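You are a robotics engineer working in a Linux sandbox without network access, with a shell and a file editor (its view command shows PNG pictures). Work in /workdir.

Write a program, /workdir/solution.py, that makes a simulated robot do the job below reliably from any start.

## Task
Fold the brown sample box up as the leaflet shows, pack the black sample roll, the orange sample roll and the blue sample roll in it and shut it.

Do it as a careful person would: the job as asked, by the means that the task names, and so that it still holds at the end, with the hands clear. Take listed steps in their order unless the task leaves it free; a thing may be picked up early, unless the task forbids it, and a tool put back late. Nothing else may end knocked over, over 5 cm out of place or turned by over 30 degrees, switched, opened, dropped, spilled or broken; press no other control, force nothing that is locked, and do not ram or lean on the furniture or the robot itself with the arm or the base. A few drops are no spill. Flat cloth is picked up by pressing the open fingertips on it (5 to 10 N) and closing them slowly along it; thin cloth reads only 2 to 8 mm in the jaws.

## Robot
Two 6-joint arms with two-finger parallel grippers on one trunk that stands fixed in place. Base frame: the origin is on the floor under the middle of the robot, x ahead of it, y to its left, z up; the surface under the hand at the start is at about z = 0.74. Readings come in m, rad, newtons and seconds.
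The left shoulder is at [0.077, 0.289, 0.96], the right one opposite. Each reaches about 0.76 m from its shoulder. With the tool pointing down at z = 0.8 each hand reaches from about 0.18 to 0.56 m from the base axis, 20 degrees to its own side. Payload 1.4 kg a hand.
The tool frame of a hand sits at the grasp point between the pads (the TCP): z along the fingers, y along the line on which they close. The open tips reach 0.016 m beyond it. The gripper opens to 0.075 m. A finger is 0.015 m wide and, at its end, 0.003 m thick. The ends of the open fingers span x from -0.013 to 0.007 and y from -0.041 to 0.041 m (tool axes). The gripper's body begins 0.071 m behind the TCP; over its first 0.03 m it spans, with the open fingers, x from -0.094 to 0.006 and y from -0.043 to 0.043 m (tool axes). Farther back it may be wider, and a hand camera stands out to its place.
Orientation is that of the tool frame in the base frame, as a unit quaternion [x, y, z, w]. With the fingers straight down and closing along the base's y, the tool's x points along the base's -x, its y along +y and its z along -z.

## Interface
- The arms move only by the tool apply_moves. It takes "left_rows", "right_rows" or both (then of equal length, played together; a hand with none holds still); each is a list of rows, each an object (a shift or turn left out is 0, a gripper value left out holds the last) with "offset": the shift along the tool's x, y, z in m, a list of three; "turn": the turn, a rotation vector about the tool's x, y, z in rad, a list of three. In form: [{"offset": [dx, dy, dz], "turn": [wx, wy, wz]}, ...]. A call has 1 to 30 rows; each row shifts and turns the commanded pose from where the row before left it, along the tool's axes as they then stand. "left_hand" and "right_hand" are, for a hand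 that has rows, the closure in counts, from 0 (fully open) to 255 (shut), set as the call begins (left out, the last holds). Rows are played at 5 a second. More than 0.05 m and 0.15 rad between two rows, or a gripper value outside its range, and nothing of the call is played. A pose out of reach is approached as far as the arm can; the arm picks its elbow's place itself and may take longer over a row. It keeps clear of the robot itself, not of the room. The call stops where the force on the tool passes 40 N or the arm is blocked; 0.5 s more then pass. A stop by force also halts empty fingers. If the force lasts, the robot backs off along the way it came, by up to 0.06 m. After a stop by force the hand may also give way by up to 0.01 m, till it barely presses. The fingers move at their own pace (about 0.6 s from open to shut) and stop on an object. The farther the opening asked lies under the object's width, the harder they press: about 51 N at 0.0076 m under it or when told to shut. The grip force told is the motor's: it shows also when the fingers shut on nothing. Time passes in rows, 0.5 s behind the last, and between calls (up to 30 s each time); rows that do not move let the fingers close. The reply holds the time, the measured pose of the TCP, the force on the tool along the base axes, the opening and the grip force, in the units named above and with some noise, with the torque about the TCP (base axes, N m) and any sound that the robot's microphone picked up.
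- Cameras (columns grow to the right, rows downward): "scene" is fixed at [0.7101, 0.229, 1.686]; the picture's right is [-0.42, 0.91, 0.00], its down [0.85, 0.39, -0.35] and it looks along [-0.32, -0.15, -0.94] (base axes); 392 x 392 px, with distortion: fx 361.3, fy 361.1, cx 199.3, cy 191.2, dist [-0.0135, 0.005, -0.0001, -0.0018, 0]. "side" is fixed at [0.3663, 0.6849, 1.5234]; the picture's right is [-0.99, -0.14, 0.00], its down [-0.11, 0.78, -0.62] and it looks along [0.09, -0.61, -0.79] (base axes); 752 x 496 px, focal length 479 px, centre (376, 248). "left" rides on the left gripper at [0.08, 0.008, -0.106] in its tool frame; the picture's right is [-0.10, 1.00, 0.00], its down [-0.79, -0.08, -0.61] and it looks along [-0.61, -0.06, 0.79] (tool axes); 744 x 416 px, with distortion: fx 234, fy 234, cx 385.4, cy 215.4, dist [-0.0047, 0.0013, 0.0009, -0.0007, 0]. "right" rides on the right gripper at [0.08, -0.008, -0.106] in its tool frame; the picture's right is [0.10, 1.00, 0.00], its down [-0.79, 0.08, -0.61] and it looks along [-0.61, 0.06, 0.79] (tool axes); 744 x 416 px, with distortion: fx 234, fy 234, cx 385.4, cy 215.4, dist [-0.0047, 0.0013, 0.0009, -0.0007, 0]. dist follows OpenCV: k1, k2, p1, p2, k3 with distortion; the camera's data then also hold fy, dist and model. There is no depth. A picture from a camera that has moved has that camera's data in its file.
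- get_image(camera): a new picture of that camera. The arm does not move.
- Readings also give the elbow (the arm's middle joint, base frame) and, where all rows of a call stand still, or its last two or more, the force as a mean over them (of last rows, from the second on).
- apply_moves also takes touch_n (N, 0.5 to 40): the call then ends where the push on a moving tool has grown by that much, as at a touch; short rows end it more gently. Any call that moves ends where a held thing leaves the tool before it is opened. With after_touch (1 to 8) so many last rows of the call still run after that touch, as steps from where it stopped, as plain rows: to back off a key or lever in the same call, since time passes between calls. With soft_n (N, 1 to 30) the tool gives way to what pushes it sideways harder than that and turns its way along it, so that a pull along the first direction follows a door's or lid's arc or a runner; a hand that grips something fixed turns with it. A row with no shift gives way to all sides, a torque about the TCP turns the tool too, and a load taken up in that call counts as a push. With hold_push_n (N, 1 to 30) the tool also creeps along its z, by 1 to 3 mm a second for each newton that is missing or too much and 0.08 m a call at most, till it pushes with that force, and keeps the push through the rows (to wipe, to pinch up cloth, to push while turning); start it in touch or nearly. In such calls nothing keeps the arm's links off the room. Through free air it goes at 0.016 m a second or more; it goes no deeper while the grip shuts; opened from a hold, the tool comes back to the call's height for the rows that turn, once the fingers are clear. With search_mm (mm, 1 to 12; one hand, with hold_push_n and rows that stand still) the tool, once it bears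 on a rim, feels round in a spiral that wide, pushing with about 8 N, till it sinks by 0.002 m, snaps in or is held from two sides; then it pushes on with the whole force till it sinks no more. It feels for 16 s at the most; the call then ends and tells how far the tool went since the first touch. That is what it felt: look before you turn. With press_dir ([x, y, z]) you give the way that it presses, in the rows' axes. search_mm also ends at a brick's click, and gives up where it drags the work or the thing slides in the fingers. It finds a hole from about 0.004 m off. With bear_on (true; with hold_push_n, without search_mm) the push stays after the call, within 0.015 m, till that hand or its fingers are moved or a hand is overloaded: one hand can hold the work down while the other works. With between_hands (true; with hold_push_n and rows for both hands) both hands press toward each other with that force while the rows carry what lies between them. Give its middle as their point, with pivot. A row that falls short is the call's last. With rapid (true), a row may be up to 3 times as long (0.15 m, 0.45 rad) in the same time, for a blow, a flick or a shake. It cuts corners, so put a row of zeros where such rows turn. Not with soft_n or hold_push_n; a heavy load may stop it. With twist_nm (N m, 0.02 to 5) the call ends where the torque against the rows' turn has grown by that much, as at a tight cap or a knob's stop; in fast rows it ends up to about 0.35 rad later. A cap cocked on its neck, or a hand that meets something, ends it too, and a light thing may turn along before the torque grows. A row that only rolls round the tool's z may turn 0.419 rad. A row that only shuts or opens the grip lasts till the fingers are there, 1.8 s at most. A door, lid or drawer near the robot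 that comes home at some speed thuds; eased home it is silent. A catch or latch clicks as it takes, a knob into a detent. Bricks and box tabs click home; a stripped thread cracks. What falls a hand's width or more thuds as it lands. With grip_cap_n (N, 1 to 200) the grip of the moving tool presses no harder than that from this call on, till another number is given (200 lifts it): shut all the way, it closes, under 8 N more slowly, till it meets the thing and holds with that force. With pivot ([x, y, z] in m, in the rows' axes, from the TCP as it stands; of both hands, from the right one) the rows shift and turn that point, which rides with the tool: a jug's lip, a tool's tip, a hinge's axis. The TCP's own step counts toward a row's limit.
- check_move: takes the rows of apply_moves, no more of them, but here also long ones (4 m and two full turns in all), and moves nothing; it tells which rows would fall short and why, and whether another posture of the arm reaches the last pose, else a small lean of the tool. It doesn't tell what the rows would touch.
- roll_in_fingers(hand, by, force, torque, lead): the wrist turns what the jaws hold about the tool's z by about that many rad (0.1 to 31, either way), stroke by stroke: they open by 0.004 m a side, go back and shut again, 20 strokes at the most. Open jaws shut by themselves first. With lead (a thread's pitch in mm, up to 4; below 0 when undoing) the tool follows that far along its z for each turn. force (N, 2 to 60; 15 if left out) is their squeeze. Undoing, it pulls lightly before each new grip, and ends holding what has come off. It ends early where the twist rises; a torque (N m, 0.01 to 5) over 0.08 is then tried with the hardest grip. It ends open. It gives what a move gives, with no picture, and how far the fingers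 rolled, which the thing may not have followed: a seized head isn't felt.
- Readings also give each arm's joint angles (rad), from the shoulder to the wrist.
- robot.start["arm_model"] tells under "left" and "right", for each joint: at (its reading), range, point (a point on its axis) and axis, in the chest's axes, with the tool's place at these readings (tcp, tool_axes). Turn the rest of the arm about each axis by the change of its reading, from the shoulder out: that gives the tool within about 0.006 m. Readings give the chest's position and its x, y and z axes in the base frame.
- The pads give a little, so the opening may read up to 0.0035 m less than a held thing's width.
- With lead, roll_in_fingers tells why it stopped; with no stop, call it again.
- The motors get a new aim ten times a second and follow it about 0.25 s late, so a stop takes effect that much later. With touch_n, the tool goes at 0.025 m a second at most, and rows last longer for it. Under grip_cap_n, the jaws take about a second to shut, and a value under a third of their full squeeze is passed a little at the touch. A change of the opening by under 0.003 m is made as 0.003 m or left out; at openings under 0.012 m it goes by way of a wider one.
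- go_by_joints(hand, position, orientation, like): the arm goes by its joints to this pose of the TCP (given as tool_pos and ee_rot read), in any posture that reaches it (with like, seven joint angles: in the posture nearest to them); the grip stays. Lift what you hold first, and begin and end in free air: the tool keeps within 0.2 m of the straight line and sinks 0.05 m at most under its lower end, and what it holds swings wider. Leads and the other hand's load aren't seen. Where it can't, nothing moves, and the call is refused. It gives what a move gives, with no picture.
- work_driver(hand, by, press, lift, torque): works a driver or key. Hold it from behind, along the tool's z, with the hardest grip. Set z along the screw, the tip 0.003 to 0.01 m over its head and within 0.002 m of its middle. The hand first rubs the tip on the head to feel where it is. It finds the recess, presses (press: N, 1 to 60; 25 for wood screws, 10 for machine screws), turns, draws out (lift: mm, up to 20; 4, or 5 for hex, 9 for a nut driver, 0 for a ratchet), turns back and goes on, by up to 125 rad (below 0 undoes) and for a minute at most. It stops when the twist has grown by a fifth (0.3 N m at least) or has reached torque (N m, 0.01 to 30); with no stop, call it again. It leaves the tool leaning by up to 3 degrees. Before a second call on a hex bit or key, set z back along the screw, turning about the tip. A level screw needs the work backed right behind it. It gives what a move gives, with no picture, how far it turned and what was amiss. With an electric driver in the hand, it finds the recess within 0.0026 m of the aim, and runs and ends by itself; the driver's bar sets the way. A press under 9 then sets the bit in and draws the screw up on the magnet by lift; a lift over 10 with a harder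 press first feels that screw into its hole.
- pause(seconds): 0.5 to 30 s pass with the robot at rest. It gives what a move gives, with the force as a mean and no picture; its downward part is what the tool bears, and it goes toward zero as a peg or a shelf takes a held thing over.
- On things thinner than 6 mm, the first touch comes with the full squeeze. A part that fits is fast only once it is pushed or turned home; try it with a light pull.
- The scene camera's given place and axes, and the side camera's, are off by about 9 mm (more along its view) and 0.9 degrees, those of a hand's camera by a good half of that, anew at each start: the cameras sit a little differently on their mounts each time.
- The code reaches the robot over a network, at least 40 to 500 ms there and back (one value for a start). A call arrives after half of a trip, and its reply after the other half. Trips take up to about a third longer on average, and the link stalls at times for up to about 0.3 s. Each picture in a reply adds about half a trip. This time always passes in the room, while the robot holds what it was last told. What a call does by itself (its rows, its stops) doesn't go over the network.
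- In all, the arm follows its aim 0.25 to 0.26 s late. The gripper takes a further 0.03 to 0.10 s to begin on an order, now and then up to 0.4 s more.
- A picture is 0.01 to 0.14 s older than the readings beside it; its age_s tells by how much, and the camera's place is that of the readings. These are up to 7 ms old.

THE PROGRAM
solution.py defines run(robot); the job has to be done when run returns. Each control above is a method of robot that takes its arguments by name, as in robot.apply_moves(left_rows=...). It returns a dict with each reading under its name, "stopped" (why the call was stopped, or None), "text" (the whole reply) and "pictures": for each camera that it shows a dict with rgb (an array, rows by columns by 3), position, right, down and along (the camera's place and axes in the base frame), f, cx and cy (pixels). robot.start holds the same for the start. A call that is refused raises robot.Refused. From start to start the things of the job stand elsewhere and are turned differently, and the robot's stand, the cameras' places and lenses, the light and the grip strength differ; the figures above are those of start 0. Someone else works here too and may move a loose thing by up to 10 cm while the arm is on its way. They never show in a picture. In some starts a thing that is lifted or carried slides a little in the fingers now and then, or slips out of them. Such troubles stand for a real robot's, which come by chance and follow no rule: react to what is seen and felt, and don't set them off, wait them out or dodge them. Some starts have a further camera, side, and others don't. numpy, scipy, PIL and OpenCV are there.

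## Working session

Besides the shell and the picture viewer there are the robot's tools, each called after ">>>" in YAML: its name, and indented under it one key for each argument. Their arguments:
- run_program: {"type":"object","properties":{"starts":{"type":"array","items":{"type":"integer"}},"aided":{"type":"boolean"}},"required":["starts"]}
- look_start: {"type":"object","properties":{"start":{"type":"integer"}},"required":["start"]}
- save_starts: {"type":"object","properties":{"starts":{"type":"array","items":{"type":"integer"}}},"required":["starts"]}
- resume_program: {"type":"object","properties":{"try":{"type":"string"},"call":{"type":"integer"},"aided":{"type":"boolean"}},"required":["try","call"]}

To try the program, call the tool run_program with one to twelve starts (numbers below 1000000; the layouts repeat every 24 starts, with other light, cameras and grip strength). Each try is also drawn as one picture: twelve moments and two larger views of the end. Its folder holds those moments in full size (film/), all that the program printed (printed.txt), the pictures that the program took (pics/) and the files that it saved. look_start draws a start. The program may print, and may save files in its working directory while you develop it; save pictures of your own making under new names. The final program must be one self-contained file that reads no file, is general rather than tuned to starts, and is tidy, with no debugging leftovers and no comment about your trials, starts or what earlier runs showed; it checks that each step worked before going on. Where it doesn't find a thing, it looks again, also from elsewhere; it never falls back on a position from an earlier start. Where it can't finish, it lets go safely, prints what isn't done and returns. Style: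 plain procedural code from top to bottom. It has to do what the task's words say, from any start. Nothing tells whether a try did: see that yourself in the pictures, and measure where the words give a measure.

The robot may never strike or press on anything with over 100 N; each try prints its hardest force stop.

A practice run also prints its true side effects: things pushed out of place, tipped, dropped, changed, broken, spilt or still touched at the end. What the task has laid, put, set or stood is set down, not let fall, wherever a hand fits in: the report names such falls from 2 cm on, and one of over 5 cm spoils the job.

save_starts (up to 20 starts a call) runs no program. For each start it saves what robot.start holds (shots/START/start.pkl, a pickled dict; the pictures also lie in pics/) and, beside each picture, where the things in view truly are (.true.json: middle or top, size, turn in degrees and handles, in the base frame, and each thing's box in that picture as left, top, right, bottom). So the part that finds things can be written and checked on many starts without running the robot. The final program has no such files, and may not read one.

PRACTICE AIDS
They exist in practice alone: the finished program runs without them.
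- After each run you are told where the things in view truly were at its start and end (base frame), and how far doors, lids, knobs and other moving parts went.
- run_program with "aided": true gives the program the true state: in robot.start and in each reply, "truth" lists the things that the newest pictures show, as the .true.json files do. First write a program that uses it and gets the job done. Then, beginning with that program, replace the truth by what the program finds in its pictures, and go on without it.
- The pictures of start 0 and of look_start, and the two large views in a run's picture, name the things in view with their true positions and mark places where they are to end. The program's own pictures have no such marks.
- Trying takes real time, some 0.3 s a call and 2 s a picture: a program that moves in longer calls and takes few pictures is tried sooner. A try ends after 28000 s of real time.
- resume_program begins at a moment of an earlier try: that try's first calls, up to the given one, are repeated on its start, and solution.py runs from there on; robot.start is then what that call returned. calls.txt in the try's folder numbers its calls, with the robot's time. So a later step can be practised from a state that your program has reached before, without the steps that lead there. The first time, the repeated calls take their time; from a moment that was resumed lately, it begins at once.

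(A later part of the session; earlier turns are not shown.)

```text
start 19: the program ran to its end; ended at 326 s after 192 calls; force stops 0; side effects: none; picture: runs/069_start19/film.png
truly, at the start (base frame, m): brown sample box middle [0.418, 0.223, 0.741], turned -8.0 degrees; black sample roll middle [0.402, -0.197, 0.752], turned 15.0 degrees; brown sample box inside top [0.418, 0.225, 0.743], turned -8.0 degrees; orange sample roll middle [0.326, -0.021, 0.752], turned -125.0 degrees; blue sample roll middle [0.526, -0.144, 0.752], turned 67.0 degrees; brown sample box left side middle [0.318, 0.237, 0.741], turned to 0.0 degrees (shut 90.0, open 0.0); brown sample box left front ear middle [0.304, 0.131, 0.741], turned to 0.0 degrees (shut 90.0, open 0.0); brown sample box front wall middle [0.403, 0.118, 0.741], turned to -0.0 degrees (shut 90.0, open 0.0); brown sample box left back ear middle [0.333, 0.341, 0.741], turned to 0.0 degrees (shut 90.0, open 0.0); brown sample box wall top middle [0.4, 0.096, 0.741], turned to 0.0 degrees (shut 90.0, open 0.0); brown sample box back wall middle [0.433, 0.328, 0.741], turned to -0.0 degrees (shut 90.0, open 0.0); brown sample box inner wall middle [0.397, 0.074, 0.741], turned to 0.0 degrees (shut 90.0, open 0.0); brown sample box right side middle [0.518, 0.209, 0.741], turned to 0.0 degrees (shut 90.0, open 0.0); brown sample box right front ear middle [0.502, 0.103, 0.741], turned to 0.0 degrees (shut 90.0, open 0.0); brown sample box right back ear middle [0.532, 0.313, 0.741], turned to 0.0 degrees (shut 90.0, open 0.0); brown sample box left lid wing middle [0.357, 0.443, 0.741], turned to 0.0 degrees (shut 90.0, open 0.0)
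truly, at the end (base frame, m): brown sample box middle [0.37, 0.187, 0.742], turned -6.0 degrees; black sample roll middle [0.425, -0.327, 0.752], turned 14.0 degrees; brown sample box inside top [0.37, 0.189, 0.743], turned -6.0 degrees; orange sample roll middle [0.326, -0.328, 0.752], turned -124.0 degrees; blue sample roll middle [0.53, -0.307, 0.752], turned 66.0 degrees; brown sample box left lid wing middle [0.303, 0.405, 0.742], turned to 1.5 degrees (shut 90.0, open 0.0); brown sample box left back ear middle [0.282, 0.303, 0.745], turned to 0.7 degrees (shut 90.0, open 0.0); brown sample box lid middle [0.393, 0.392, 0.742], turned to 0.0 degrees (shut 90.0, open 0.0); brown sample box back wall middle [0.382, 0.292, 0.742], turned to 0.0 degrees (shut 90.0, open 0.0); brown sample box lid flap middle [0.404, 0.488, 0.742], turned to -0.0 degrees (shut 90.0, open 0.0); brown sample box left side middle [0.27, 0.198, 0.745], turned to 9.2 degrees (shut 90.0, open 0.0); brown sample box right lid wing middle [0.484, 0.385, 0.742], turned to 0.0 degrees (shut 90.0, open 0.0); brown sample box right back ear middle [0.482, 0.28, 0.742], turned to -0.1 degrees (shut 90.0, open 0.0); brown sample box right side middle [0.47, 0.176, 0.742], turned to 1.1 degrees (shut 90.0, open 0.0); brown sample box left front ear middle [0.259, 0.092, 0.745], turned to 1.2 degrees (shut 90.0, open 0.0); brown sample box front wall middle [0.358, 0.082, 0.742], turned to 0.6 degrees (shut 90.0, open 0.0)
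truly, parts that move: brown sample box left side turns from 90 (shut) to 0 (open) degrees: 0 at the start, 0 to 34.3 on the way, 9.2 at the end; brown sample box left front ear turns from 90 (shut) to 0 (open) degrees: 0 at the start, 0 to 1.3 on the way, 1.2 at the end; brown sample box front wall turns from 90 (shut) to 0 (open) degrees: -0 at the start, -0 to 3.3 on the way, 0.6 at the end; brown sample box left back ear turns from 90 (shut) to 0 (open) degrees: 0 at the start, 0 to 0.7 on the way, 0.7 at the end; brown sample box wall top turns from 90 (shut) to 0 (open) degrees: 0 at the start, 0 to 0 on the way, -0 at the end; brown sample box back wall turns from 90 (shut) to 0 (open) degrees: -0 at the start, -0 to 9.7 on the way, 0 at the end; brown sample box inner wall turns from 90 (shut) to 0 (open) degrees: 0 at the start, 0 to 0 on the way, -0 at the end; brown sample box right side turns from 90 (shut) to 0 (open) degrees: 0 at the start, 0 to 3.1 on the way, 1.1 at the end
Trouble when trying to fold the side walls up: the fingers shut on nothing
Trouble when trying to fold the side walls up: the fingers shut on nothing
Trouble when trying to fold the side walls up: the fingers shut on nothing
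The job is not done: I could not fold the side walls up, nor any step after that.
END step 3 t326 LS9/7

start 22: the program ran to its end; ended at 373 s after 215 calls; force stops 0; side effects: none; picture: runs/069_start22/film.png
truly, at the start (base frame, m): brown sample box middle [0.448, 0.253, 0.741], turned -10.0 degrees; black sample roll middle [0.418, -0.107, 0.752], turned -78.0 degrees; brown sample box inside top [0.448, 0.254, 0.743], turned -10.0 degrees; orange sample roll middle [0.461, -0.012, 0.752], turned 64.0 degrees; blue sample roll middle [0.56, -0.064, 0.752], turned -20.0 degrees; brown sample box left front ear middle [0.33, 0.166, 0.741], turned to 0.0 degrees (shut 90.0, open 0.0); brown sample box front wall middle [0.429, 0.148, 0.741], turned to -0.0 degrees (shut 90.0, open 0.0); brown sample box left side middle [0.349, 0.271, 0.741], turned to 0.0 degrees (shut 90.0, open 0.0); brown sample box wall top middle [0.425, 0.126, 0.741], turned to 0.0 degrees (shut 90.0, open 0.0); brown sample box inner wall middle [0.421, 0.105, 0.741], turned to 0.0 degrees (shut 90.0, open 0.0); brown sample box right front ear middle [0.528, 0.13, 0.741], turned to 0.0 degrees (shut 90.0, open 0.0); brown sample box left back ear middle [0.368, 0.374, 0.741], turned to 0.0 degrees (shut 90.0, open 0.0); brown sample box right side middle [0.547, 0.235, 0.741], turned to 0.0 degrees (shut 90.0, open 0.0); brown sample box back wall middle [0.467, 0.357, 0.741], turned to -0.0 degrees (shut 90.0, open 0.0); brown sample box right back ear middle [0.565, 0.338, 0.741], turned to 0.0 degrees (shut 90.0, open 0.0); brown sample box left lid wing middle [0.396, 0.474, 0.741], turned to 0.0 degrees (shut 90.0, open 0.0)
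truly, at the end (base frame, m): brown sample box middle [0.373, 0.175, 0.742], turned 0.0 degrees; black sample roll middle [0.406, -0.315, 0.752], turned -76.0 degrees; brown sample box inside top [0.373, 0.177, 0.743], turned 0.0 degrees; orange sample roll middle [0.516, -0.307, 0.752], turned 66.0 degrees; blue sample roll middle [0.303, -0.316, 0.752], turned -22.0 degrees; brown sample box left lid wing middle [0.281, 0.383, 0.742], turned to 0.5 degrees (shut 90.0, open 0.0); brown sample box left back ear middle [0.272, 0.279, 0.744], turned to 0.0 degrees (shut 90.0, open 0.0); brown sample box lid middle [0.372, 0.381, 0.741], turned to 0.0 degrees (shut 90.0, open 0.0); brown sample box back wall middle [0.372, 0.281, 0.742], turned to -0.0 degrees (shut 90.0, open 0.0); brown sample box lid flap middle [0.371, 0.477, 0.742], turned to 0.0 degrees (shut 90.0, open 0.0); brown sample box right lid wing middle [0.463, 0.384, 0.742], turned to 0.0 degrees (shut 90.0, open 0.0); brown sample box left side middle [0.273, 0.174, 0.744], turned to 8.1 degrees (shut 90.0, open 0.0); brown sample box right back ear middle [0.473, 0.281, 0.742], turned to -0.1 degrees (shut 90.0, open 0.0); brown sample box right side middle [0.474, 0.176, 0.742], turned to 1.1 degrees (shut 90.0, open 0.0); brown sample box left front ear middle [0.273, 0.068, 0.744], turned to 0.2 degrees (shut 90.0, open 0.0); brown sample box front wall middle [0.374, 0.069, 0.742], turned to 0.9 degrees (shut 90.0, open 0.0)
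truly, parts that move: brown sample box left front ear turns from 90 (shut) to 0 (open) degrees: 0 at the start, -0.5 to 2.4 on the way, 0.2 at the end; brown sample box front wall turns from 90 (shut) to 0 (open) degrees: -0 at the start, -0 to 2.9 on the way, 0.9 at the end; brown sample box left side turns from 90 (shut) to 0 (open) degrees: 0 at the start, -0.1 to 26.5 on the way, 8.1 at the end; brown sample box wall top turns from 90 (shut) to 0 (open) degrees: 0 at the start, 0 to 0 on the way, -0 at the end; brown sample box inner wall turns from 90 (shut) to 0 (open) degrees: 0 at the start, 0 to 0 on the way, -0 at the end; brown sample box right front ear turns from 90 (shut) to 0 (open) degrees: 0 at the start, -0.1 to 0 on the way, -0.1 at the end; brown sample box left back ear turns from 90 (shut) to 0 (open) degrees: 0 at the start, 0 to 0 on the way, 0 at the end; brown sample box right side turns from 90 (shut) to 0 (open) degrees: 0 at the start, 0 to 2.5 on the way, 1.1 at the end
Trouble when trying to fold the side walls up: the left hand did not get where it was sent
Trouble when trying to fold the side walls up: the fingers shut on nothing
Trouble when trying to fold the side walls up: the box is not where it should be
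The job is not done: I could not fold the side walls up, nor any step after that.
END step 3 t373 LS8/0 LFE0/21
```

```bash
cd /workdir; for s in 1 6 9; do echo "=== $s"; cut -c1-190 runs/069_start$s/out.txt | sed -n '/== 2/,$p' | head -40; done
```

```text
=== 1
78 t124 == 2 move the rolls out of the way a1 cpu15:  box[503,89,-5] e[-6,4,1]
88 t141  drag_to  box[450,59,-2] e[-13,-11,1] tip[-115,-83,67] w55.0 F[0,0,-1]
98 t155  drag_to  box[451,49,2] e[-12,-10,2] tip[-109,-84,69] w55.0 F[0,1,-2]
108 t170  drag_to  box[445,53,5] e[-11,-11,1] tip[-111,-84,69] w55.0 F[-1,1,-1]
120 t185  drag_to  box[442,55,6] e[-10,-9,2] tip[-110,-83,69] w55.0 F[-1,3,-1]
132 t200  drag_to  box[443,55,6] e[-12,-9,2] tip[-112,-82,69] w55.0 F[2,-1,-3]
   poor way heave_blank left 9 -0.35
139 t217  hold_down  box[443,55,6] e[4,-2,0] tip[-100,-37,6] w0.0 F[-6,-1,25]
Trouble when trying to fold the side walls up: the left hand did not get where it was sent
   | 144 ap stopped in row 1 (left hand): the force on the tool passed its limit at 40 N (th 
Trouble when trying to fold the side walls up: stopped in row 1 (left hand): the force on the tool passed its limit at 40 N (the readings are from after the stop); the commanded pose is now 
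   | 149 ap stopped in row 1 (left hand): the force on the tool passed its limit at 40 N (th 
Trouble when trying to fold the side walls up: stopped in row 1 (left hand): the force on the tool passed its limit at 40 N (the readings are from after the stop); the commanded pose is now 
The job is not done: I could not fold the side walls up, nor any step after that.
   | 154 ap stopped in row 1 (left hand): the force on the tool passed its limit at 40 N (th 
   | 158 ap stopped in row 4 (left hand): the force on the tool passed its limit at 40 N (th 
END step 3 t242 
=== 6
48 t63 == 2 move the rolls out of the way a0 cpu12:  box[483,25,-7] e[1,-5,0]
60 t82  drag_to  box[478,20,-5] e[5,1,-2] tip[-122,-85,68] w54.9 F[0,1,-1]
72 t98  drag_to  box[479,12,-4] e[5,2,-2] tip[-120,-87,70] w54.9 F[-9,6,-1]
84 t114  drag_to  box[478,5,-3] e[3,3,-2] tip[-121,-79,72] w54.9 F[0,0,-1]
96 t130  drag_to  box[477,6,-3] e[6,2,-2] tip[-123,-77,71] w54.9 F[7,-5,0]
108 t146  drag_to  box[477,6,-3] e[5,3,-2] tip[-123,-76,72] w54.9 F[4,-5,-1]
   poor way heave_blank left 9 -2.17
115 t163  hold_down  box[477,6,-3] e[-6,-1,0] tip[-103,-39,2] w0.0 F[-5,-1,23]
Trouble when trying to fold the side walls up: the left hand did not get where it was sent
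122 t174  let_all_go  box[474,6,-4] e[-3,-1,1]
125 t184  survey LFE0/-9 LBE0/-12 box[474,6,-4] e[1,-5,0]
127 t195  overlook  box[474,6,-4] e[2,4,-2] tip[-34,-9,122] w75.0 F[-5,3,-1]
129 t203  overlook  box[474,6,-4] e[0,3,-2] tip[-15,31,115] w75.0 F[0,0,0]
142 t221  drag_to  box[475,6,-4] e[4,4,-1] tip[-119,-76,75] w54.9 F[-3,3,0]
154 t238  drag_to  box[475,7,-3] e[4,5,-2] tip[-122,-79,73] w54.9 F[-4,5,-1]
166 t255  drag_to  box[475,7,-3] e[3,2,-2] tip[-119,-78,76] w54.9 F[-1,1,-1]
178 t272  drag_to  box[475,7,-3] e[4,4,-2] tip[-120,-79,77] w54.9 F[-6,6,-1]
190 t288  drag_to  box[475,7,-3] e[5,4,-2] tip[-119,-77,75] w54.9 F[4,-4,0]
   poor way heave_blank left 9 -2.13
197 t304  hold_down  box[475,6,-3] e[-6,1,-1] tip[-104,-40,3] w0.0 F[-4,-1,26]
Trouble when trying to fold the side walls up: the left hand did not get where it was sent
203 t315  let_all_go  box[471,8,-4] e[-2,-1,0]
206 t325  survey LFE0/-11 LBE0/-10 box[471,8,-4] e[3,-6,0]
208 t335  overlook LFE0/-15 box[471,8,-4] e[1,3,-2] tip[-58,-50,122] w75.0 F[-4,3,-1]
210 t344  overlook  box[471,8,-4] e[3,2,-3] tip[-26,22,115] w75.0 F[1,-1,0]
223 t362  drag_to  box[474,7,-4] e[6,2,-1] tip[-123,-76,13] w54.9 F[2,-2,0]
235 t378  drag_to  box[474,7,-4] e[4,2,-2] tip[-118,-78,74] w54.9 F[0,-1,-1]
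247 t394  drag_to  box[474,7,-4] e[5,3,-1] tip[-119,-76,73] w54.9 F[4,-4,-1]
259 t410  drag_to  box[474,6,-4] e[5,2,-1] tip[-123,-74,12] w54.9 F[2,-2,1]
271 t426  drag_to  box[473,6,-4] e[6,3,-1] tip[-120,-77,72] w54.9 F[1,-1,0]
   poor way heave_blank left 9 -2.11
279 t443  hold_down  box[473,6,-4] e[-6,1,0] tip[-102,-40,3] w0.0 F[-4,-2,22]
Trouble when trying to fold the side walls up: the left hand did not get where it was sent
The job is not done: I could not fold the side walls up, nor any step after that.
286 t454  let_all_go  box[471,7,-4] e[-4,0,0]
END step 3 t464 LW0/4
=== 9
60 t85 == 2 move the rolls out of the way a0 cpu13:  box[455,127,-16] e[-2,-7,1]
73 t104  drag_to  box[417,123,-14] e[-2,-4,-5] tip[-105,-80,74] w55.0 F[0,-1,-3]
85 t121  drag_to  box[422,159,-10] e[-1,12,-5] tip[100,-61,73] w55.0 F[-7,0,-2]
94 t134  drag_to  box[420,163,-8] e[-1,12,-5] tip[98,-73,72] w55.0 F[-8,1,-1]
106 t150  drag_to  box[411,157,-2] e[0,5,-5] tip[93,-72,69] w55.0 F[3,-1,0]
115 t162  drag_to  box[409,160,-1] e[-1,7,-4] tip[96,-72,75] w55.0 F[-7,2,-2]
   poor way heave_blank left 9 -0.03
123 t180  hold_down  box[409,160,-1] e[-2,4,0] tip[-99,-39,3] w0.0 F[-6,-1,21]
133 t194  nudge_blank  box[407,163,1] e[10,0,-5] tip[115,21,36] w34.0 F[9,1,-2]
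Trouble when trying to fold the side walls up: the fingers shut on nothing
148 t214  let_all_go LS9/1 box[404,162,-1] e[13,1,-3]
151 t223  survey RS1/-5 LFE0/-6 LBE0/-11 RBE-0/23 box[404,162,-1] e[-2,-7,1]
154 t235  overlook RS1/75 RFE-0/14 LBE0/-11 RBE-0/8 box[404,162,-1] e[-10,0,-4] tip[10,-6,126] w74.5 F[-1,0,0]
156 t240  overlook RS1/76 RFE-0/65 LBE0/-11 RBE-0/7 box[404,162,-1] e[-10,3,-4] tip[-3,-3,124] w74.5 F[2,0,0]
159 t250   LOOK True q[0.63, 0.59, 0.62, 0.07, 0.63] RS1/75 RFE-0/67 LBE0/-5 RBE-0/7 box[404,162,-1] e[8,12,-2] tip[68,-54,57] w30.1 F[-1,-1,1]
163 t255   LOOK True q[0.6] RS1/73 RFE-0/67 LBE0/-6 RBE-0/7 box[404,162,-1] e[15,4,-2] tip[79,-33,41] w30.1 F[-8,1,0]
Trouble when trying to fold the side walls up: the fingers shut on nothing
170 t264  let_all_go RS1/73 RFE-0/67 RBE-0/7 box[404,162,-1] e[15,4,-2]
173 t270  survey LS9/-1 RS1/36 LFE0/-16 LBE0/-14 RBE-0/18 box[404,162,-1] e[7,-3,2]
176 t282  overlook LFE0/-16 box[404,162,-1] e[1,0,-4] tip[-48,-44,138] w74.8 F[0,-1,0]
178 t289  overlook LS9/0 LFE0/-16 box[404,162,-1] e[-4,0,-5] tip[-19,-21,131] w74.8 F[-3,1,-1]
189 t307  drag_to LS9/0 box[393,165,2] e[-16,8,-6] tip[91,84,70] w54.8 F[-1,0,-3]
197 t324  hold_down LS6/-0 LFE0/-7 box[392,164,2] tilt6 e[1,6,0] tip[-98,-38,2] w0.0 F[-2,0,21]
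206 t339  nudge_blank  box[392,166,3] tilt6 e[-4,8,-5] tip[122,18,40] w33.8 F[-9,0,0]
Trouble when trying to fold the side walls up: the fingers shut on nothing
The job is not done: I could not fold the side walls up, nor any step after that.
221 t358  let_all_go  box[384,165,1] e[4,9,-3]
END step 3 t368 LS9/7 LBE0/4
```

```bash
cd /workdir && cat tools/lg.py; python3 tools/lg.py 69:6 49 75 left | cut -c1-200; for s in 2 4 7 11 14 16 18 19 22; do echo "=== $s"; grep -E "drag_to|poor way heave|nudge|heave_blank|== 2" runs/069_start$s/out.txt | cut -c1-150 | head -14; done
```

```text
exec(open('/workdir/tools/N.py').read())
now.inside=now.apart=np.ones(MAP_SHAPE)
h=sys.argv[4] if len(sys.argv)>4 else 'left'; W=sys.argv[5].split(',') if len(sys.argv)>5 else SH.values()
d=rundir(int(sys.argv[1].split(":")[0]),"start"+sys.argv[1].split(":")[1] if ":" in sys.argv[1] else "")
L={}
try:
    with open(d+'/looks.pkl','rb') as f:
        while True:
            x=pickle.load(f); L[x[0]]=x
except (EOFError,FileNotFoundError): pass
i=lambda v:str(np.round(v).astype(int).tolist()).replace(' ','')
S=None; tips=np.zeros(3)
for n,name,r,c,TR in readlog(d):
    if n in L and L[n][1]==h: S=L[n][9]; tips=pickle.loads(L[n][3])['tips'][h]
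    if int(sys.argv[2])<=n<=int(sys.argv[3]):
        if n in L and L[n][1]==h: E=inverse(tbox(TR))@S; print(n,'look: seen-true',i(E[:3,3]*1000),i(np.degrees(Rotation.from_matrix(E[:3,:3]).as_rotvec())),'tips',i(tips*1000),'q%.2f'%max(L[n][10]))
        if 'left_tool_pos' not in r: continue
        now.reply=r; B=tbox(TR); P=S if S is not None else B; T=inverse(P)@reading(h)@shift(tips); C=inverse(P)@c[h]@shift(tips); D=inverse(B)@reading(h)
        print(n,'s',i(carried(T,TIP)*1000),i(ypr(T)),'r',i(carried(D,TIP)*1000),'c',i(carried(C,TIP)*1000),'w%.0f'%(opening(h)*1000),'F',i(B[:3,:3].T@r[h+'_contact_force']),'B',i(place_of(B)*[1000,1000,1]),' '.join(f'{SH[k]}{v:.0f}' for k,v in tfolds(TR).items() if abs(v)>2 and SH[k] in W),(r['stopped'] or '')[:12])
49 s [-244,329,193] [7,0,0] r [-244,329,193] c [-245,328,194] w55 F [1,-1,0] B [483,25,-7]  
50 s [-103,-86,50] [0,0,0] r [-103,-86,50] c [-102,-84,46] w55 F [-6,5,0] B [483,25,-7]  
51 look: seen-true [4,2,5] [0,3,-2] tips [-3,0,-7] q0.89
52 s [-101,-80,17] [0,1,0] r [-102,-75,19] c [-101,-80,13] w55 F [-1,1,0] B [483,25,-7]  
53 look: seen-true [6,2,5] [0,3,-2] tips [-3,0,-7] q0.87
54 s [-104,-77,2] [0,-1,1] r [-104,-70,4] c [-108,-69,-32] w55 F [1,0,11] B [483,25,-7]  
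55 s [-125,-88,1] [32,-1,1] r [-124,-79,4] c [-146,-89,-32] w55 F [3,2,11] B [480,25,-6]  
56 s [-125,-95,2] [33,-1,1] r [-124,-80,6] c [-141,-99,-31] w54 F [5,2,11] B [478,21,-5]  
57 s [-125,-94,2] [33,-1,2] r [-124,-79,6] c [-137,-101,-31] w54 F [-2,7,11] B [478,21,-5]  
58 s [-125,-96,2] [32,-2,3] r [-124,-79,6] c [-132,-104,-31] w54 F [-2,7,11] B [478,19,-5]  
59 s [-128,-95,68] [32,-2,4] r [-124,-79,72] c [-128,-96,72] w55 F [0,1,-1] B [478,20,-5]  
60 look: seen-true [0,2,4] [0,3,-2] tips [-3,0,-7] q0.90
61 s [-100,-82,47] [0,3,0] r [-103,-76,50] c [-99,-80,43] w55 F [7,-5,1] B [478,20,-5]  
62 look: seen-true [3,0,5] [0,2,-3] tips [-3,0,-7] q0.90
63 s [-103,-79,15] [0,0,0] r [-105,-74,17] c [-101,-80,13] w55 F [-3,3,0] B [478,20,-5]  
64 look: seen-true [6,1,4] [0,3,-2] tips [-3,0,-7] q0.87
65 s [-105,-79,1] [0,0,1] r [-105,-72,4] c [-108,-68,-33] w55 F [-2,2,11] B [478,20,-5]  
66 s [-123,-91,2] [32,-1,1] r [-122,-84,5] c [-135,-91,-32] w55 F [6,0,11] B [476,19,-5]  
67 s [-123,-92,2] [32,-2,2] r [-123,-83,6] c [-126,-97,-31] w54 F [-7,9,11] B [476,19,-4]  
68 s [-121,-94,3] [32,-3,4] r [-122,-83,7] c [-117,-101,-31] w54 F [-6,6,12] B [476,17,-4]  
69 s [-119,-95,4] [32,-3,5] r [-122,-82,8] c [-110,-104,-31] w54 F [-5,6,11] B [477,15,-4]  
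70 s [-116,-99,4] [32,-4,5] r [-121,-83,8] c [-104,-105,-30] w54 F [-5,6,11] B [479,12,-4]  
71 s [-120,-97,69] [32,-4,5] r [-122,-81,72] c [-119,-99,74] w55 F [-8,7,-1] B [479,12,-4]  
72 look: seen-true [1,3,4] [0,3,-2] tips [-3,0,-7] q0.89
73 s [-98,-81,49] [0,18,-1] r [-98,-74,49] c [-99,-80,45] w55 F [-2,4,0] B [479,12,-4]  
74 look: seen-true [2,3,5] [1,2,-2] tips [-3,0,-7] q0.91
75 s [-102,-77,14] [0,15,0] r [-103,-70,13] c [-101,-80,13] w55 F [-3,3,0] B [479,12,-4]  
=== 2
46 t67 == 2 move the rolls out of the way a0 cpu12:  box[506,41,7] e[-1,12,0]
56 t86  drag_to  box[467,19,9] e[0,5,2] tip[-120,-74,69] w55.0 F[1,-1,-1]
64 t98  drag_to  box[446,34,13] e[0,4,2] tip[-104,-70,69] w55.0 F[0,2,-2]
72 t111  drag_to  box[440,37,14] e[0,5,3] tip[-106,-72,68] w55.0 F[-2,4,-1]
80 t123  drag_to  box[440,38,14] e[0,4,3] tip[-109,-73,68] w55.0 F[1,1,-1]
88 t134  drag_to  box[440,38,14] e[-1,5,3] tip[-107,-74,66] w55.0 F[-2,2,-1]
   poor way heave_blank left 7 -0.2
118 t213  drag_to  box[429,42,15] e[-10,-3,2] tip[-104,-77,69] w54.7 F[-1,2,-2]
136 t249  nudge_blank LS4/0 box[429,42,15] tilt4 e[8,-14,3] tip[121,21,38] w33.8 F[-9,5,0]
154 t291  heave_blank LS37 RS80 box[425,45,16] e[8,-14,2] tip[84,12,26] w2.1 F[-3,2,2]
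=== 4
47 t72 == 2 move the rolls out of the way a0 cpu13:  box[405,128,8] e[-5,-2,0]
64 t104  nudge_blank LS4/2 box[405,128,8] tilt4 e[-5,-13,2] tip[123,21,37] w34.4 F[9,-4,-2]
82 t146  heave_blank LS32/34 RS80 box[399,128,7] e[-3,-14,2] tip[85,15,28] w2.0 F[0,0,2]
=== 7
45 t68 == 2 move the rolls out of the way a0 cpu13:  box[407,-28,-30] e[-10,-3,0]
56 t90  drag_to  box[385,-15,10] e[-3,-1,0] tip[90,102,68] w55.0 F[-2,2,-1]
64 t103  drag_to  box[383,-17,16] e[-9,1,-1] tip[95,88,68] w55.0 F[-5,3,-1]
82 t136  nudge_blank LS4/1 box[383,-17,17] tilt4 e[-2,2,-1] tip[122,23,40] w33.9 F[-7,6,1]
100 t176  heave_blank LS38/35 RS77 box[377,-16,17] tilt4 e[-2,-4,-1] tip[87,19,20] w2.0 F[-1,1,1]
=== 11
46 t72 == 2 move the rolls out of the way a0 cpu13:  box[458,132,-26] e[-3,-8,0]
56 t90  drag_to  box[437,119,-22] e[0,-14,-2] tip[-112,-90,73] w54.9 F[0,1,-3]
65 t104  drag_to  box[410,84,5] e[5,-14,-3] tip[-106,-86,70] w54.9 F[0,0,0]
76 t118  drag_to  box[407,83,6] e[4,-13,-2] tip[-109,-82,71] w54.9 F[0,0,-1]
88 t134  drag_to  box[405,83,8] e[4,-13,-2] tip[-106,-81,73] w54.9 F[0,0,0]
100 t150  drag_to  box[405,83,8] e[3,-12,-2] tip[-108,-79,71] w54.9 F[3,-3,-1]
   poor way heave_blank left 4 0.08
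117 t184  nudge_blank LS4/-0 box[396,91,13] tilt4 e[6,-5,-7] tip[122,23,39] w34.0 F[0,0,0]
135 t227  heave_blank LS29/24 RS76/87 BW6/5 box[402,78,9] tilt5 e[-1,2,-2] tip[81,24,26] w2.1 F[-4,2,3]
=== 14
63 t99 == 2 move the rolls out of the way a0 cpu13:  box[496,73,6] e[-5,9,0]
73 t119  drag_to  box[494,58,18] e[0,-2,0] tip[-109,-81,69] w55.0 F[5,-7,0]
83 t134  drag_to  box[482,56,21] e[0,-3,1] tip[-113,-79,66] w55.0 F[1,0,-1]
91 t146  drag_to  box[463,61,28] e[0,-4,1] tip[-105,-77,71] w55.0 F[0,2,-1]
101 t165  drag_to  box[463,57,28] e[-2,-15,0] tip[-107,-78,68] w55.0 F[0,9,-1]
110 t179  drag_to  box[461,60,28] e[-2,-15,1] tip[-107,-71,65] w55.0 F[0,-1,-2]
127 t215  nudge_blank  box[460,61,29] e[10,-9,0] tip[122,19,40] w33.9 F[5,-4,-1]
145 t257  heave_blank LS36/33 RS78 box[452,62,28] e[10,-7,0] tip[85,13,23] w2.0 F[0,-1,2]
=== 16
63 t93 == 2 move the rolls out of the way a0 cpu13:  box[401,112,2] e[-14,-1,0]
80 t123  nudge_blank LS4/-1 box[401,113,2] tilt4 e[1,-9,1] tip[125,20,41] w34.2 F[-6,0,2]
98 t162  heave_blank LS34/32 RS78/86 box[394,109,2] e[5,-9,1] tip[83,21,26] w2.0 F[-2,0,3]
=== 18
47 t70 == 2 move the rolls out of the way a0 cpu12:  box[450,85,36] e[-9,-1,0]
62 t98  nudge_blank LS5/1 box[450,85,36] tilt5 e[-3,7,-2] tip[123,18,41] w34.3 F[1,-1,-1]
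80 t139  heave_blank LS38/35 RS78/80 box[445,84,37] tilt3 e[-3,7,-2] tip[85,18,24] w2.0 F[-3,3,2]
=== 19
63 t89 == 2 move the rolls out of the way a0 cpu12:  box[418,223,-8] e[13,-2,0]
73 t103  drag_to  box[386,194,1] e[13,-14,7] tip[83,71,69] w55.1 F[0,0,-1]
91 t136  nudge_blank  box[387,194,1] e[-6,-10,5] tip[118,19,40] w33.9 F[7,-1,0]
133 t216  nudge_blank LS5/3 LBE1/-30 box[381,192,-1] tilt5 e[-6,-10,5] tip[119,23,40] w34.2 F[-9,2,0]
175 t298  nudge_blank  box[374,189,-4] tilt6 e[-9,-11,6] tip[120,19,39] w34.8 F[-8,1,0]
=== 22
64 t93 == 2 move the rolls out of the way a0 cpu12:  box[448,253,-10] e[-10,10,1]
74 t108  drag_to  box[441,200,-11] e[6,-1,2] tip[85,-85,70] w55.1 F[-2,1,-1]
83 t120  drag_to  box[427,181,-12] e[6,-1,2] tip[84,-81,70] w55.1 F[1,-1,-1]
91 t132  drag_to  box[424,179,-11] e[6,-1,2] tip[85,-78,70] w55.1 F[-4,1,-2]
99 t144  drag_to  box[419,177,-9] e[6,-1,2] tip[87,-81,69] w55.1 F[2,0,-1]
107 t155  drag_to  box[418,177,-9] e[5,-3,2] tip[89,-76,70] w55.1 F[-1,0,-2]
   poor way heave_blank left 5 -0.72
139 t228  drag_to LS-0/12 LFE0/76 box[412,173,-8] e[5,-3,2] tip[88,-75,71] w54.7 F[3,0,0]
147 t241  drag_to LS-0/12 LFE0/76 box[408,171,-6] e[3,-11,3] tip[89,-72,75] w54.7 F[-1,1,-2]
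155 t253  drag_to LS-0/12 LFE0/76 box[400,167,-2] e[6,-6,2] tip[90,-74,70] w54.7 F[-1,0,-1]
172 t286  nudge_blank LFE0/72 box[392,175,2] e[6,-5,-3] tip[122,21,39] w33.8 F[8,1,-2]
```

View /workdir/runs/069_start6/film.png

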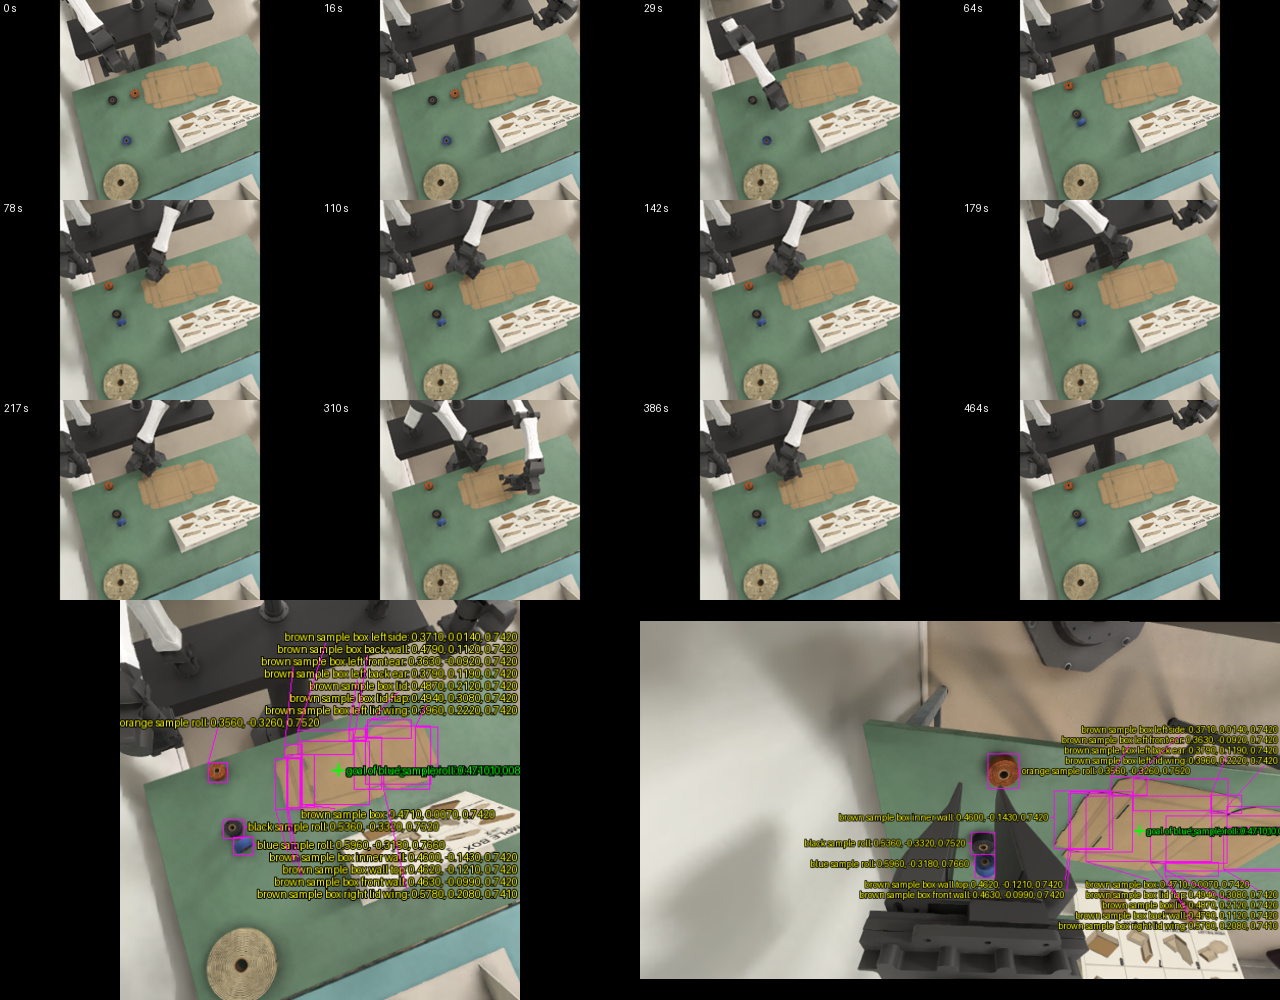

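```bash
cd /workdir && python3 tools/lg.py 69:9 124 146 left LS,RS| cut -c1-200; echo; python3 tools/lg.py 69:19 82 104 left LS,RS | cut -c1-200; echo GOOD;  python3 tools/lg.py 69:16 71 93 left LS,RS | cut -c1-200
```

```text
124 s [-156,199,182] [5,3,-1] r [-132,218,193] c [-157,199,183] w34 F [1,0,0] B [409,160,-1]  
125 s [113,26,60] [93,-25,9] r [107,28,52] c [115,25,59] w34 F [-2,1,0] B [409,160,-1]  
126 look: seen-true [1,-1,17] [-4,2,-3] tips [5,-4,-4] q0.82
127 s [111,20,9] [90,-24,13] r [108,15,17] c [113,20,12] w34 F [8,1,-2] B [409,160,-1]  
128 s [114,20,16] [90,-24,12] r [111,16,23] c [115,20,15] w34 F [1,1,-1] B [409,160,-1]  
129 s [116,20,15] [90,-24,11] r [113,15,22] c [115,20,11] w34 F [-1,1,1] B [409,160,-1]  
130 look: seen-true [7,1,18] [-4,2,-3] tips [5,-4,-4] q0.85
131 s [99,18,7] [89,-23,13] r [102,18,15] c [58,23,-12] w34 F [3,-1,4] B [409,160,-1]  
132 s [76,19,82] [89,-23,4] r [92,19,90] c [38,20,83] w34 F [10,0,-1] B [400,163,1] LS22 RS3 
133 s [115,21,36] [90,-24,10] r [122,14,43] c [120,20,38] w34 F [9,1,-2] B [407,163,1] LS2 
134 s [114,19,1] [90,-23,12] r [120,10,9] c [115,18,-4] w34 F [7,1,-3] B [407,163,1] LS2 
135 s [127,19,24] [90,-24,5] r [134,10,30] c [77,13,6] w35 F [4,0,2] B [407,163,1]  
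136 s [114,18,25] [91,-24,8] r [121,10,32] c [75,13,20] w34 F [1,0,1] B [407,163,1] LS3 
137 s [93,16,37] [91,-24,12] r [101,11,46] c [70,14,42] w34 F [6,-1,-1] B [405,163,1] LS10 
138 s [82,13,71] [90,-24,12] r [95,11,80] c [64,14,74] w34 F [1,-1,-1] B [402,163,1] LS19 
139 s [68,10,100] [90,-24,12] r [86,12,110] c [52,14,104] w34 F [-2,0,-1] B [397,163,1] LS28 RS3 
140 s [44,12,129] [90,-24,11] r [53,17,139] c [34,13,132] w34 F [5,0,-1] B [408,164,1] LS4 
141 s [12,9,155] [90,-24,13] r [22,19,167] c [10,12,156] w34 F [8,1,0] B [408,164,1] LS4 
142 s [-15,10,171] [90,-24,13] r [-4,24,183] c [-17,12,172] w34 F [2,1,0] B [408,164,1] LS4 
143 s [-17,11,171] [90,-24,13] r [-6,24,183] c [-17,12,172] w0 F [1,-1,0] B [408,164,1] LS4 
144 s [-17,10,171] [90,-24,13] r [-6,24,183] c [-17,11,171] w0 F [1,1,1] B [408,164,1] LS4 
145 s [-17,10,171] [90,-24,13] r [-6,24,183] c [-17,11,171] w0 F [1,0,0] B [408,164,1] LS4 
146 s [-16,10,171] [90,-24,13] r [-6,24,183] c [-17,11,171] w25 F [0,-1,-1] B [408,164,1] LS4 

82 s [-93,214,182] [-8,4,-1] r [-101,188,191] c [-95,214,184] w34 F [1,0,0] B [386,194,1]  
83 s [96,23,59] [-98,25,-9] r [106,22,51] c [97,21,58] w34 F [-8,1,1] B [386,194,1]  
84 look: seen-true [-14,-3,15] [5,7,5] tips [-1,-3,-3] q0.85
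85 s [112,22,13] [-90,24,-12] r [99,29,12] c [113,20,12] w34 F [-4,1,1] B [386,194,1]  
86 s [115,20,12] [-90,24,-12] r [101,27,10] c [114,18,11] w34 F [-4,1,0] B [386,194,1]  
87 s [113,19,12] [-90,24,-12] r [100,26,10] c [113,18,11] w34 F [4,1,0] B [386,194,1]  
88 look: seen-true [-7,-9,15] [6,7,5] tips [-1,-3,-3] q0.83
89 s [99,26,6] [-90,23,-13] r [91,26,8] c [47,26,-2] w34 F [-1,3,4] B [387,194,1]  
90 s [29,27,87] [-89,21,-16] r [32,14,97] c [26,25,89] w34 F [-4,1,-1] B [387,194,1]  
91 s [118,19,40] [-90,24,-9] r [115,18,39] c [120,20,38] w34 F [7,-1,0] B [387,194,1]  
92 s [120,17,11] [-90,23,-12] r [113,18,10] c [121,15,12] w34 F [-10,2,1] B [387,194,1]  
93 s [120,15,9] [-90,24,-11] r [113,17,8] c [116,17,-1] w34 F [9,-1,2] B [387,194,1]  
94 s [100,16,8] [-90,24,-12] r [93,16,9] c [69,16,8] w34 F [10,2,0] B [387,194,1]  
95 s [99,17,15] [-90,24,-12] r [93,16,16] c [67,16,23] w34 F [4,1,-2] B [387,194,1] LS2 
96 s [95,20,39] [-89,24,-12] r [92,16,40] c [63,16,45] w34 F [6,2,-1] B [386,194,1] LS9 
97 s [85,23,68] [-89,23,-12] r [89,16,71] c [59,16,77] w34 F [-1,2,-2] B [383,194,1] LS17 RS3 
98 s [52,18,100] [-90,22,-16] r [56,6,106] c [48,15,106] w34 F [0,1,0] B [387,194,1]  
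99 s [33,16,128] [-90,23,-14] r [41,-1,135] c [32,14,133] w34 F [-2,1,-1] B [387,194,1]  
100 s [11,15,152] [-90,24,-13] r [23,-6,161] c [9,13,156] w34 F [7,-2,1] B [387,194,1]  
101 s [-16,16,169] [-90,24,-13] r [-2,-9,182] c [-19,13,172] w34 F [8,0,1] B [387,194,1]  
102 s [-18,16,169] [-90,23,-13] r [-4,-9,182] c [-19,13,172] w0 F [1,-1,0] B [387,194,1]  
103 s [-18,17,168] [-90,23,-13] r [-4,-8,180] c [-18,16,169] w0 F [-1,1,0] B [387,194,1]  
104 s [-18,17,168] [-90,23,-13] r [-4,-8,180] c [-18,16,169] w0 F [1,0,0] B [387,194,1]  
GOOD
71 s [-112,276,196] [-2,0,0] r [-112,276,196] c [-112,272,194] w34 F [0,0,1] B [401,112,2]  
72 s [108,41,64] [91,-24,12] r [108,41,64] c [108,38,64] w34 F [-2,0,1] B [401,112,2]  
73 look: seen-true [3,-8,-9] [-2,-1,1] tips [0,-3,10] q0.85
74 s [113,22,12] [90,-24,12] r [114,20,14] c [113,20,12] w34 F [-3,1,1] B [401,112,2]  
75 s [113,20,10] [90,-24,12] r [114,19,11] c [114,18,12] w34 F [5,0,-3] B [401,112,2]  
76 s [112,21,9] [90,-24,12] r [113,19,11] c [114,18,15] w34 F [-6,-1,2] B [401,112,2]  
77 look: seen-true [1,-9,-9] [-2,-1,1] tips [0,-3,10] q0.85
78 s [101,22,6] [90,-24,12] r [100,20,8] c [46,27,-13] w35 F [-1,-1,4] B [401,112,2]  
79 s [85,20,93] [90,-24,3] r [88,19,94] c [28,24,80] w35 F [10,0,1] B [394,112,2] LS24 RS3 
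80 s [125,20,41] [90,-24,8] r [123,18,43] c [120,20,38] w34 F [-6,0,2] B [401,113,2] LS4 
81 s [121,18,14] [90,-24,12] r [121,15,16] c [121,15,12] w34 F [-9,1,1] B [401,113,2] LS3 
82 s [120,19,7] [90,-23,11] r [119,15,10] c [113,19,-3] w34 F [5,0,2] B [401,113,2]  
83 s [101,18,8] [90,-24,12] r [101,15,11] c [72,14,4] w34 F [8,0,0] B [401,113,2]  
84 s [101,18,21] [90,-24,12] r [100,15,23] c [70,14,19] w35 F [8,1,-1] B [401,113,2] LS5 
85 s [98,18,42] [90,-24,11] r [98,15,44] c [65,15,40] w35 F [8,0,0] B [400,113,2] LS11 
86 s [90,17,74] [90,-24,11] r [93,15,77] c [60,15,73] w34 F [10,-1,-1] B [396,113,2] LS20 
87 s [77,17,105] [91,-24,10] r [85,16,107] c [49,14,103] w34 F [7,0,-2] B [390,112,2] LS29 RS3 
88 s [59,15,133] [91,-24,9] r [73,15,135] c [32,13,131] w34 F [8,0,-1] B [383,112,2] LS39 RS4 
89 s [35,12,160] [90,-25,7] r [58,15,161] c [10,12,156] w34 F [8,-1,1] B [374,110,1] LS48 RS4 
90 s [5,10,174] [90,-25,8] r [39,14,174] c [-18,12,171] w34 F [7,0,1] B [362,109,-1] LS58 RS5 
91 s [2,10,175] [90,-25,9] r [39,16,175] c [-18,12,171] w2 F [3,1,3] B [359,108,-2] LS60 RS19 
92 s [0,13,177] [90,-25,10] r [39,19,177] c [-15,20,173] w2 F [4,-4,-1] B [357,108,-3] LS61 RS16 
93 s [0,13,177] [90,-25,10] r [39,19,177] c [-15,20,173] w2 F [2,-3,1] B [357,108,-3] LS62 RS16 
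```

```bash
cd /workdir && sed -n 1,24p runs/069_start6/out.txt | cut -c1-170; python3 tools/lg.py 69:22 66 100 left LS,RS | grep -v look | cut -c1-150; cat tools/N.py
```

```text
3 t9  survey  box[483,25,-7] e[-1,-12,0]
6 t9 ready  box[483,25,-7] e[1,-5,0]
  locate black [450,-335,740] e [1,-5,0]
  locate orange [460,-200,740] e [3,-7,0]
  locate blue [700,-330,740] e [1,-8,0]
9 t9 == 1 find the rolls a0 cpu11:  box[483,25,-7] e[1,-5,0]
  see_roll 12 orange [462,-184,723] e [5,9,-16]
  see_roll 16 orange [461,-187,729] e [4,6,-10]
19 t29  pick_roll orange  box[483,25,-7] e[1,-5,0]
26 t38  set_roll_down  box[483,25,-7] e[1,-5,0]
  see_roll 29 blue [710,-312,733] e [11,10,-7]
  see_roll 33 blue [709,-315,737] e [10,7,-2]
36 t50  pick_roll blue  box[483,25,-7] e[1,-5,0]
43 t60  set_roll_down  box[483,25,-7] e[1,-5,0]
  locate black [535,-335,740] e [-1,-3,0]
  locate orange [360,-330,740] e [4,-4,0]
  locate blue [580,-320,740] e [-16,-2,-14]
48 t63 == 2 move the rolls out of the way a0 cpu12:  box[483,25,-7] e[1,-5,0]
60 t82  drag_to  box[478,20,-5] e[5,1,-2] tip[-122,-85,68] w54.9 F[0,1,-1]
72 t98  drag_to  box[479,12,-4] e[5,2,-2] tip[-120,-87,70] w54.9 F[-9,6,-1]
84 t114  drag_to  box[478,5,-3] e[3,3,-2] tip[-121,-79,72] w54.9 F[0,0,-1]
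96 t130  drag_to  box[477,6,-3] e[6,2,-2] tip[-123,-77,71] w54.9 F[7,-5,0]
108 t146  drag_to  box[477,6,-3] e[5,3,-2] tip[-123,-76,72] w54.9 F[4,-5,-1]
   poor way heave_blank left 9 -2.17
66 s [79,-73,59] [0,15,0] r [79,-73,59] c [80,-73,57] w55 F [-4,0,0] B [448,253,-10]  
68 s [99,-79,15] [0,15,0] r [99,-79,15] c [101,-80,13] w55 F [-8,1,1] B [448,253,-10]  
70 s [93,-76,4] [0,13,0] r [94,-80,2] c [65,-74,-36] w55 F [-3,1,12] B [448,253,-10]  
71 s [83,-129,5] [15,15,0] r [85,-89,3] c [43,-148,-35] w55 F [2,4,12] B [441,207,-10]  
72 s [83,-138,5] [14,14,1] r [86,-89,3] c [45,-155,-35] w55 F [-2,5,12] B [441,200,-11]  
73 s [84,-136,71] [15,14,1] r [86,-87,69] c [84,-137,75] w55 F [-2,1,-1] B [441,200,-11]  
75 s [101,-81,61] [0,14,0] r [100,-81,60] c [100,-80,57] w55 F [4,-1,0] B [441,200,-11]  
77 s [102,-78,15] [0,15,0] r [103,-81,15] c [101,-80,13] w55 F [4,-3,1] B [441,200,-11]  
79 s [94,-79,4] [0,14,0] r [96,-81,3] c [66,-71,-37] w55 F [-4,2,12] B [441,200,-11]  
80 s [72,-96,5] [15,15,1] r [84,-86,3] c [11,-103,-36] w55 F [3,5,12] B [429,186,-11]  
81 s [69,-103,5] [14,15,1] r [84,-85,3] c [8,-111,-36] w55 F [2,4,11] B [427,181,-12]  
82 s [70,-100,71] [15,15,1] r [84,-83,70] c [70,-102,75] w55 F [1,-1,-1] B [427,181,-12]  
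84 s [101,-81,60] [0,14,0] r [101,-80,61] c [100,-80,57] w55 F [0,0,2] B [427,181,-12]  
86 s [102,-80,15] [0,15,0] r [103,-81,14] c [101,-80,13] w55 F [-1,1,1] B [427,181,-12]  
88 s [96,-78,5] [0,14,0] r [98,-79,3] c [66,-69,-36] w55 F [3,-1,12] B [427,181,-12]  
89 s [82,-77,5] [15,15,0] r [86,-81,3] c [16,-71,-38] w55 F [1,3,12] B [424,179,-11]  
90 s [83,-75,71] [15,14,0] r [86,-79,69] c [84,-76,75] w55 F [-4,1,-2] B [424,179,-11]  
92 s [101,-81,61] [0,14,0] r [101,-80,62] c [100,-80,57] w55 F [2,-2,1] B [424,179,-11]  
94 s [101,-82,15] [0,15,0] r [103,-82,14] c [101,-80,13] w55 F [2,0,0] B [424,179,-11]  
96 s [94,-79,4] [0,14,0] r [97,-82,3] c [66,-69,-36] w55 F [-6,2,11] B [424,179,-11]  
97 s [82,-78,4] [14,15,0] r [87,-83,3] c [17,-69,-38] w55 F [5,3,11] B [419,177,-9]  
98 s [84,-77,70] [14,15,0] r [87,-83,69] c [84,-77,74] w55 F [2,0,-1] B [419,177,-9]  
100 s [100,-81,59] [0,14,0] r [100,-81,59] c [100,-80,57] w55 F [-1,0,1] B [419,177,-9]  
import sys,glob,pickle,json
sys.path.insert(0,'/workdir/tools')
exec(''.join(open(f).read() for f in sorted(glob.glob('/workdir/src/[a-y]_*.py'))))
np.set_printoptions(precision=3,suppress=True,linewidth=200)
SH={'left side':'LS','right side':'RS','left front ear':'LFE','right front ear':'RFE','left back ear':'LBE','right back ear':'RBE','front wall':'FW','wall top':'WT','inner wall':'IW','back wall':'BW','lid':'LID','lid flap':'FL','left lid wing':'LW','right lid wing':'RW'}
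def lying(*p): return lying_at(p)
def yaw_of(T): return place_of(T)[2]
def rundir(n,s=''): return sorted(glob.glob(f'/workdir/runs/{n:03d}_*{s}'))[0]
def readlog(d):
    out=[]
    with open(d+'/log.pkl','rb') as f:
        while True:
            try: out.append(pickle.load(f))
            except EOFError: return out
def ypr(T):
    M=T[:3,:3]*[-1,1,-1]; return np.degrees([np.arctan2(-M[0,1],M[1,1]),-np.arctan2(-M[2,0],M[2,2]),np.arcsin(M[2,1])])
def tbox(TR): return lying(*TR['']['centre'][:2],TR['']['yaw'])
def tfolds(TR): return {k:TR[k]['now'] if k in TR else 0 for k in SH}
def tile(I,c,name='a'):
    while len(I)%c: I.append(0*I[0])
    cv2.imwrite(f'/workdir/v/{name}.png',np.vstack([np.hstack(I[i:i+c]) for i in range(0,len(I),c)]))
def maps(): return {**pickle.load(open('/workdir/tools/maps0.pkl','rb')),**pickle.load(open('/workdir/tools/maps1.pkl','rb'))}
```

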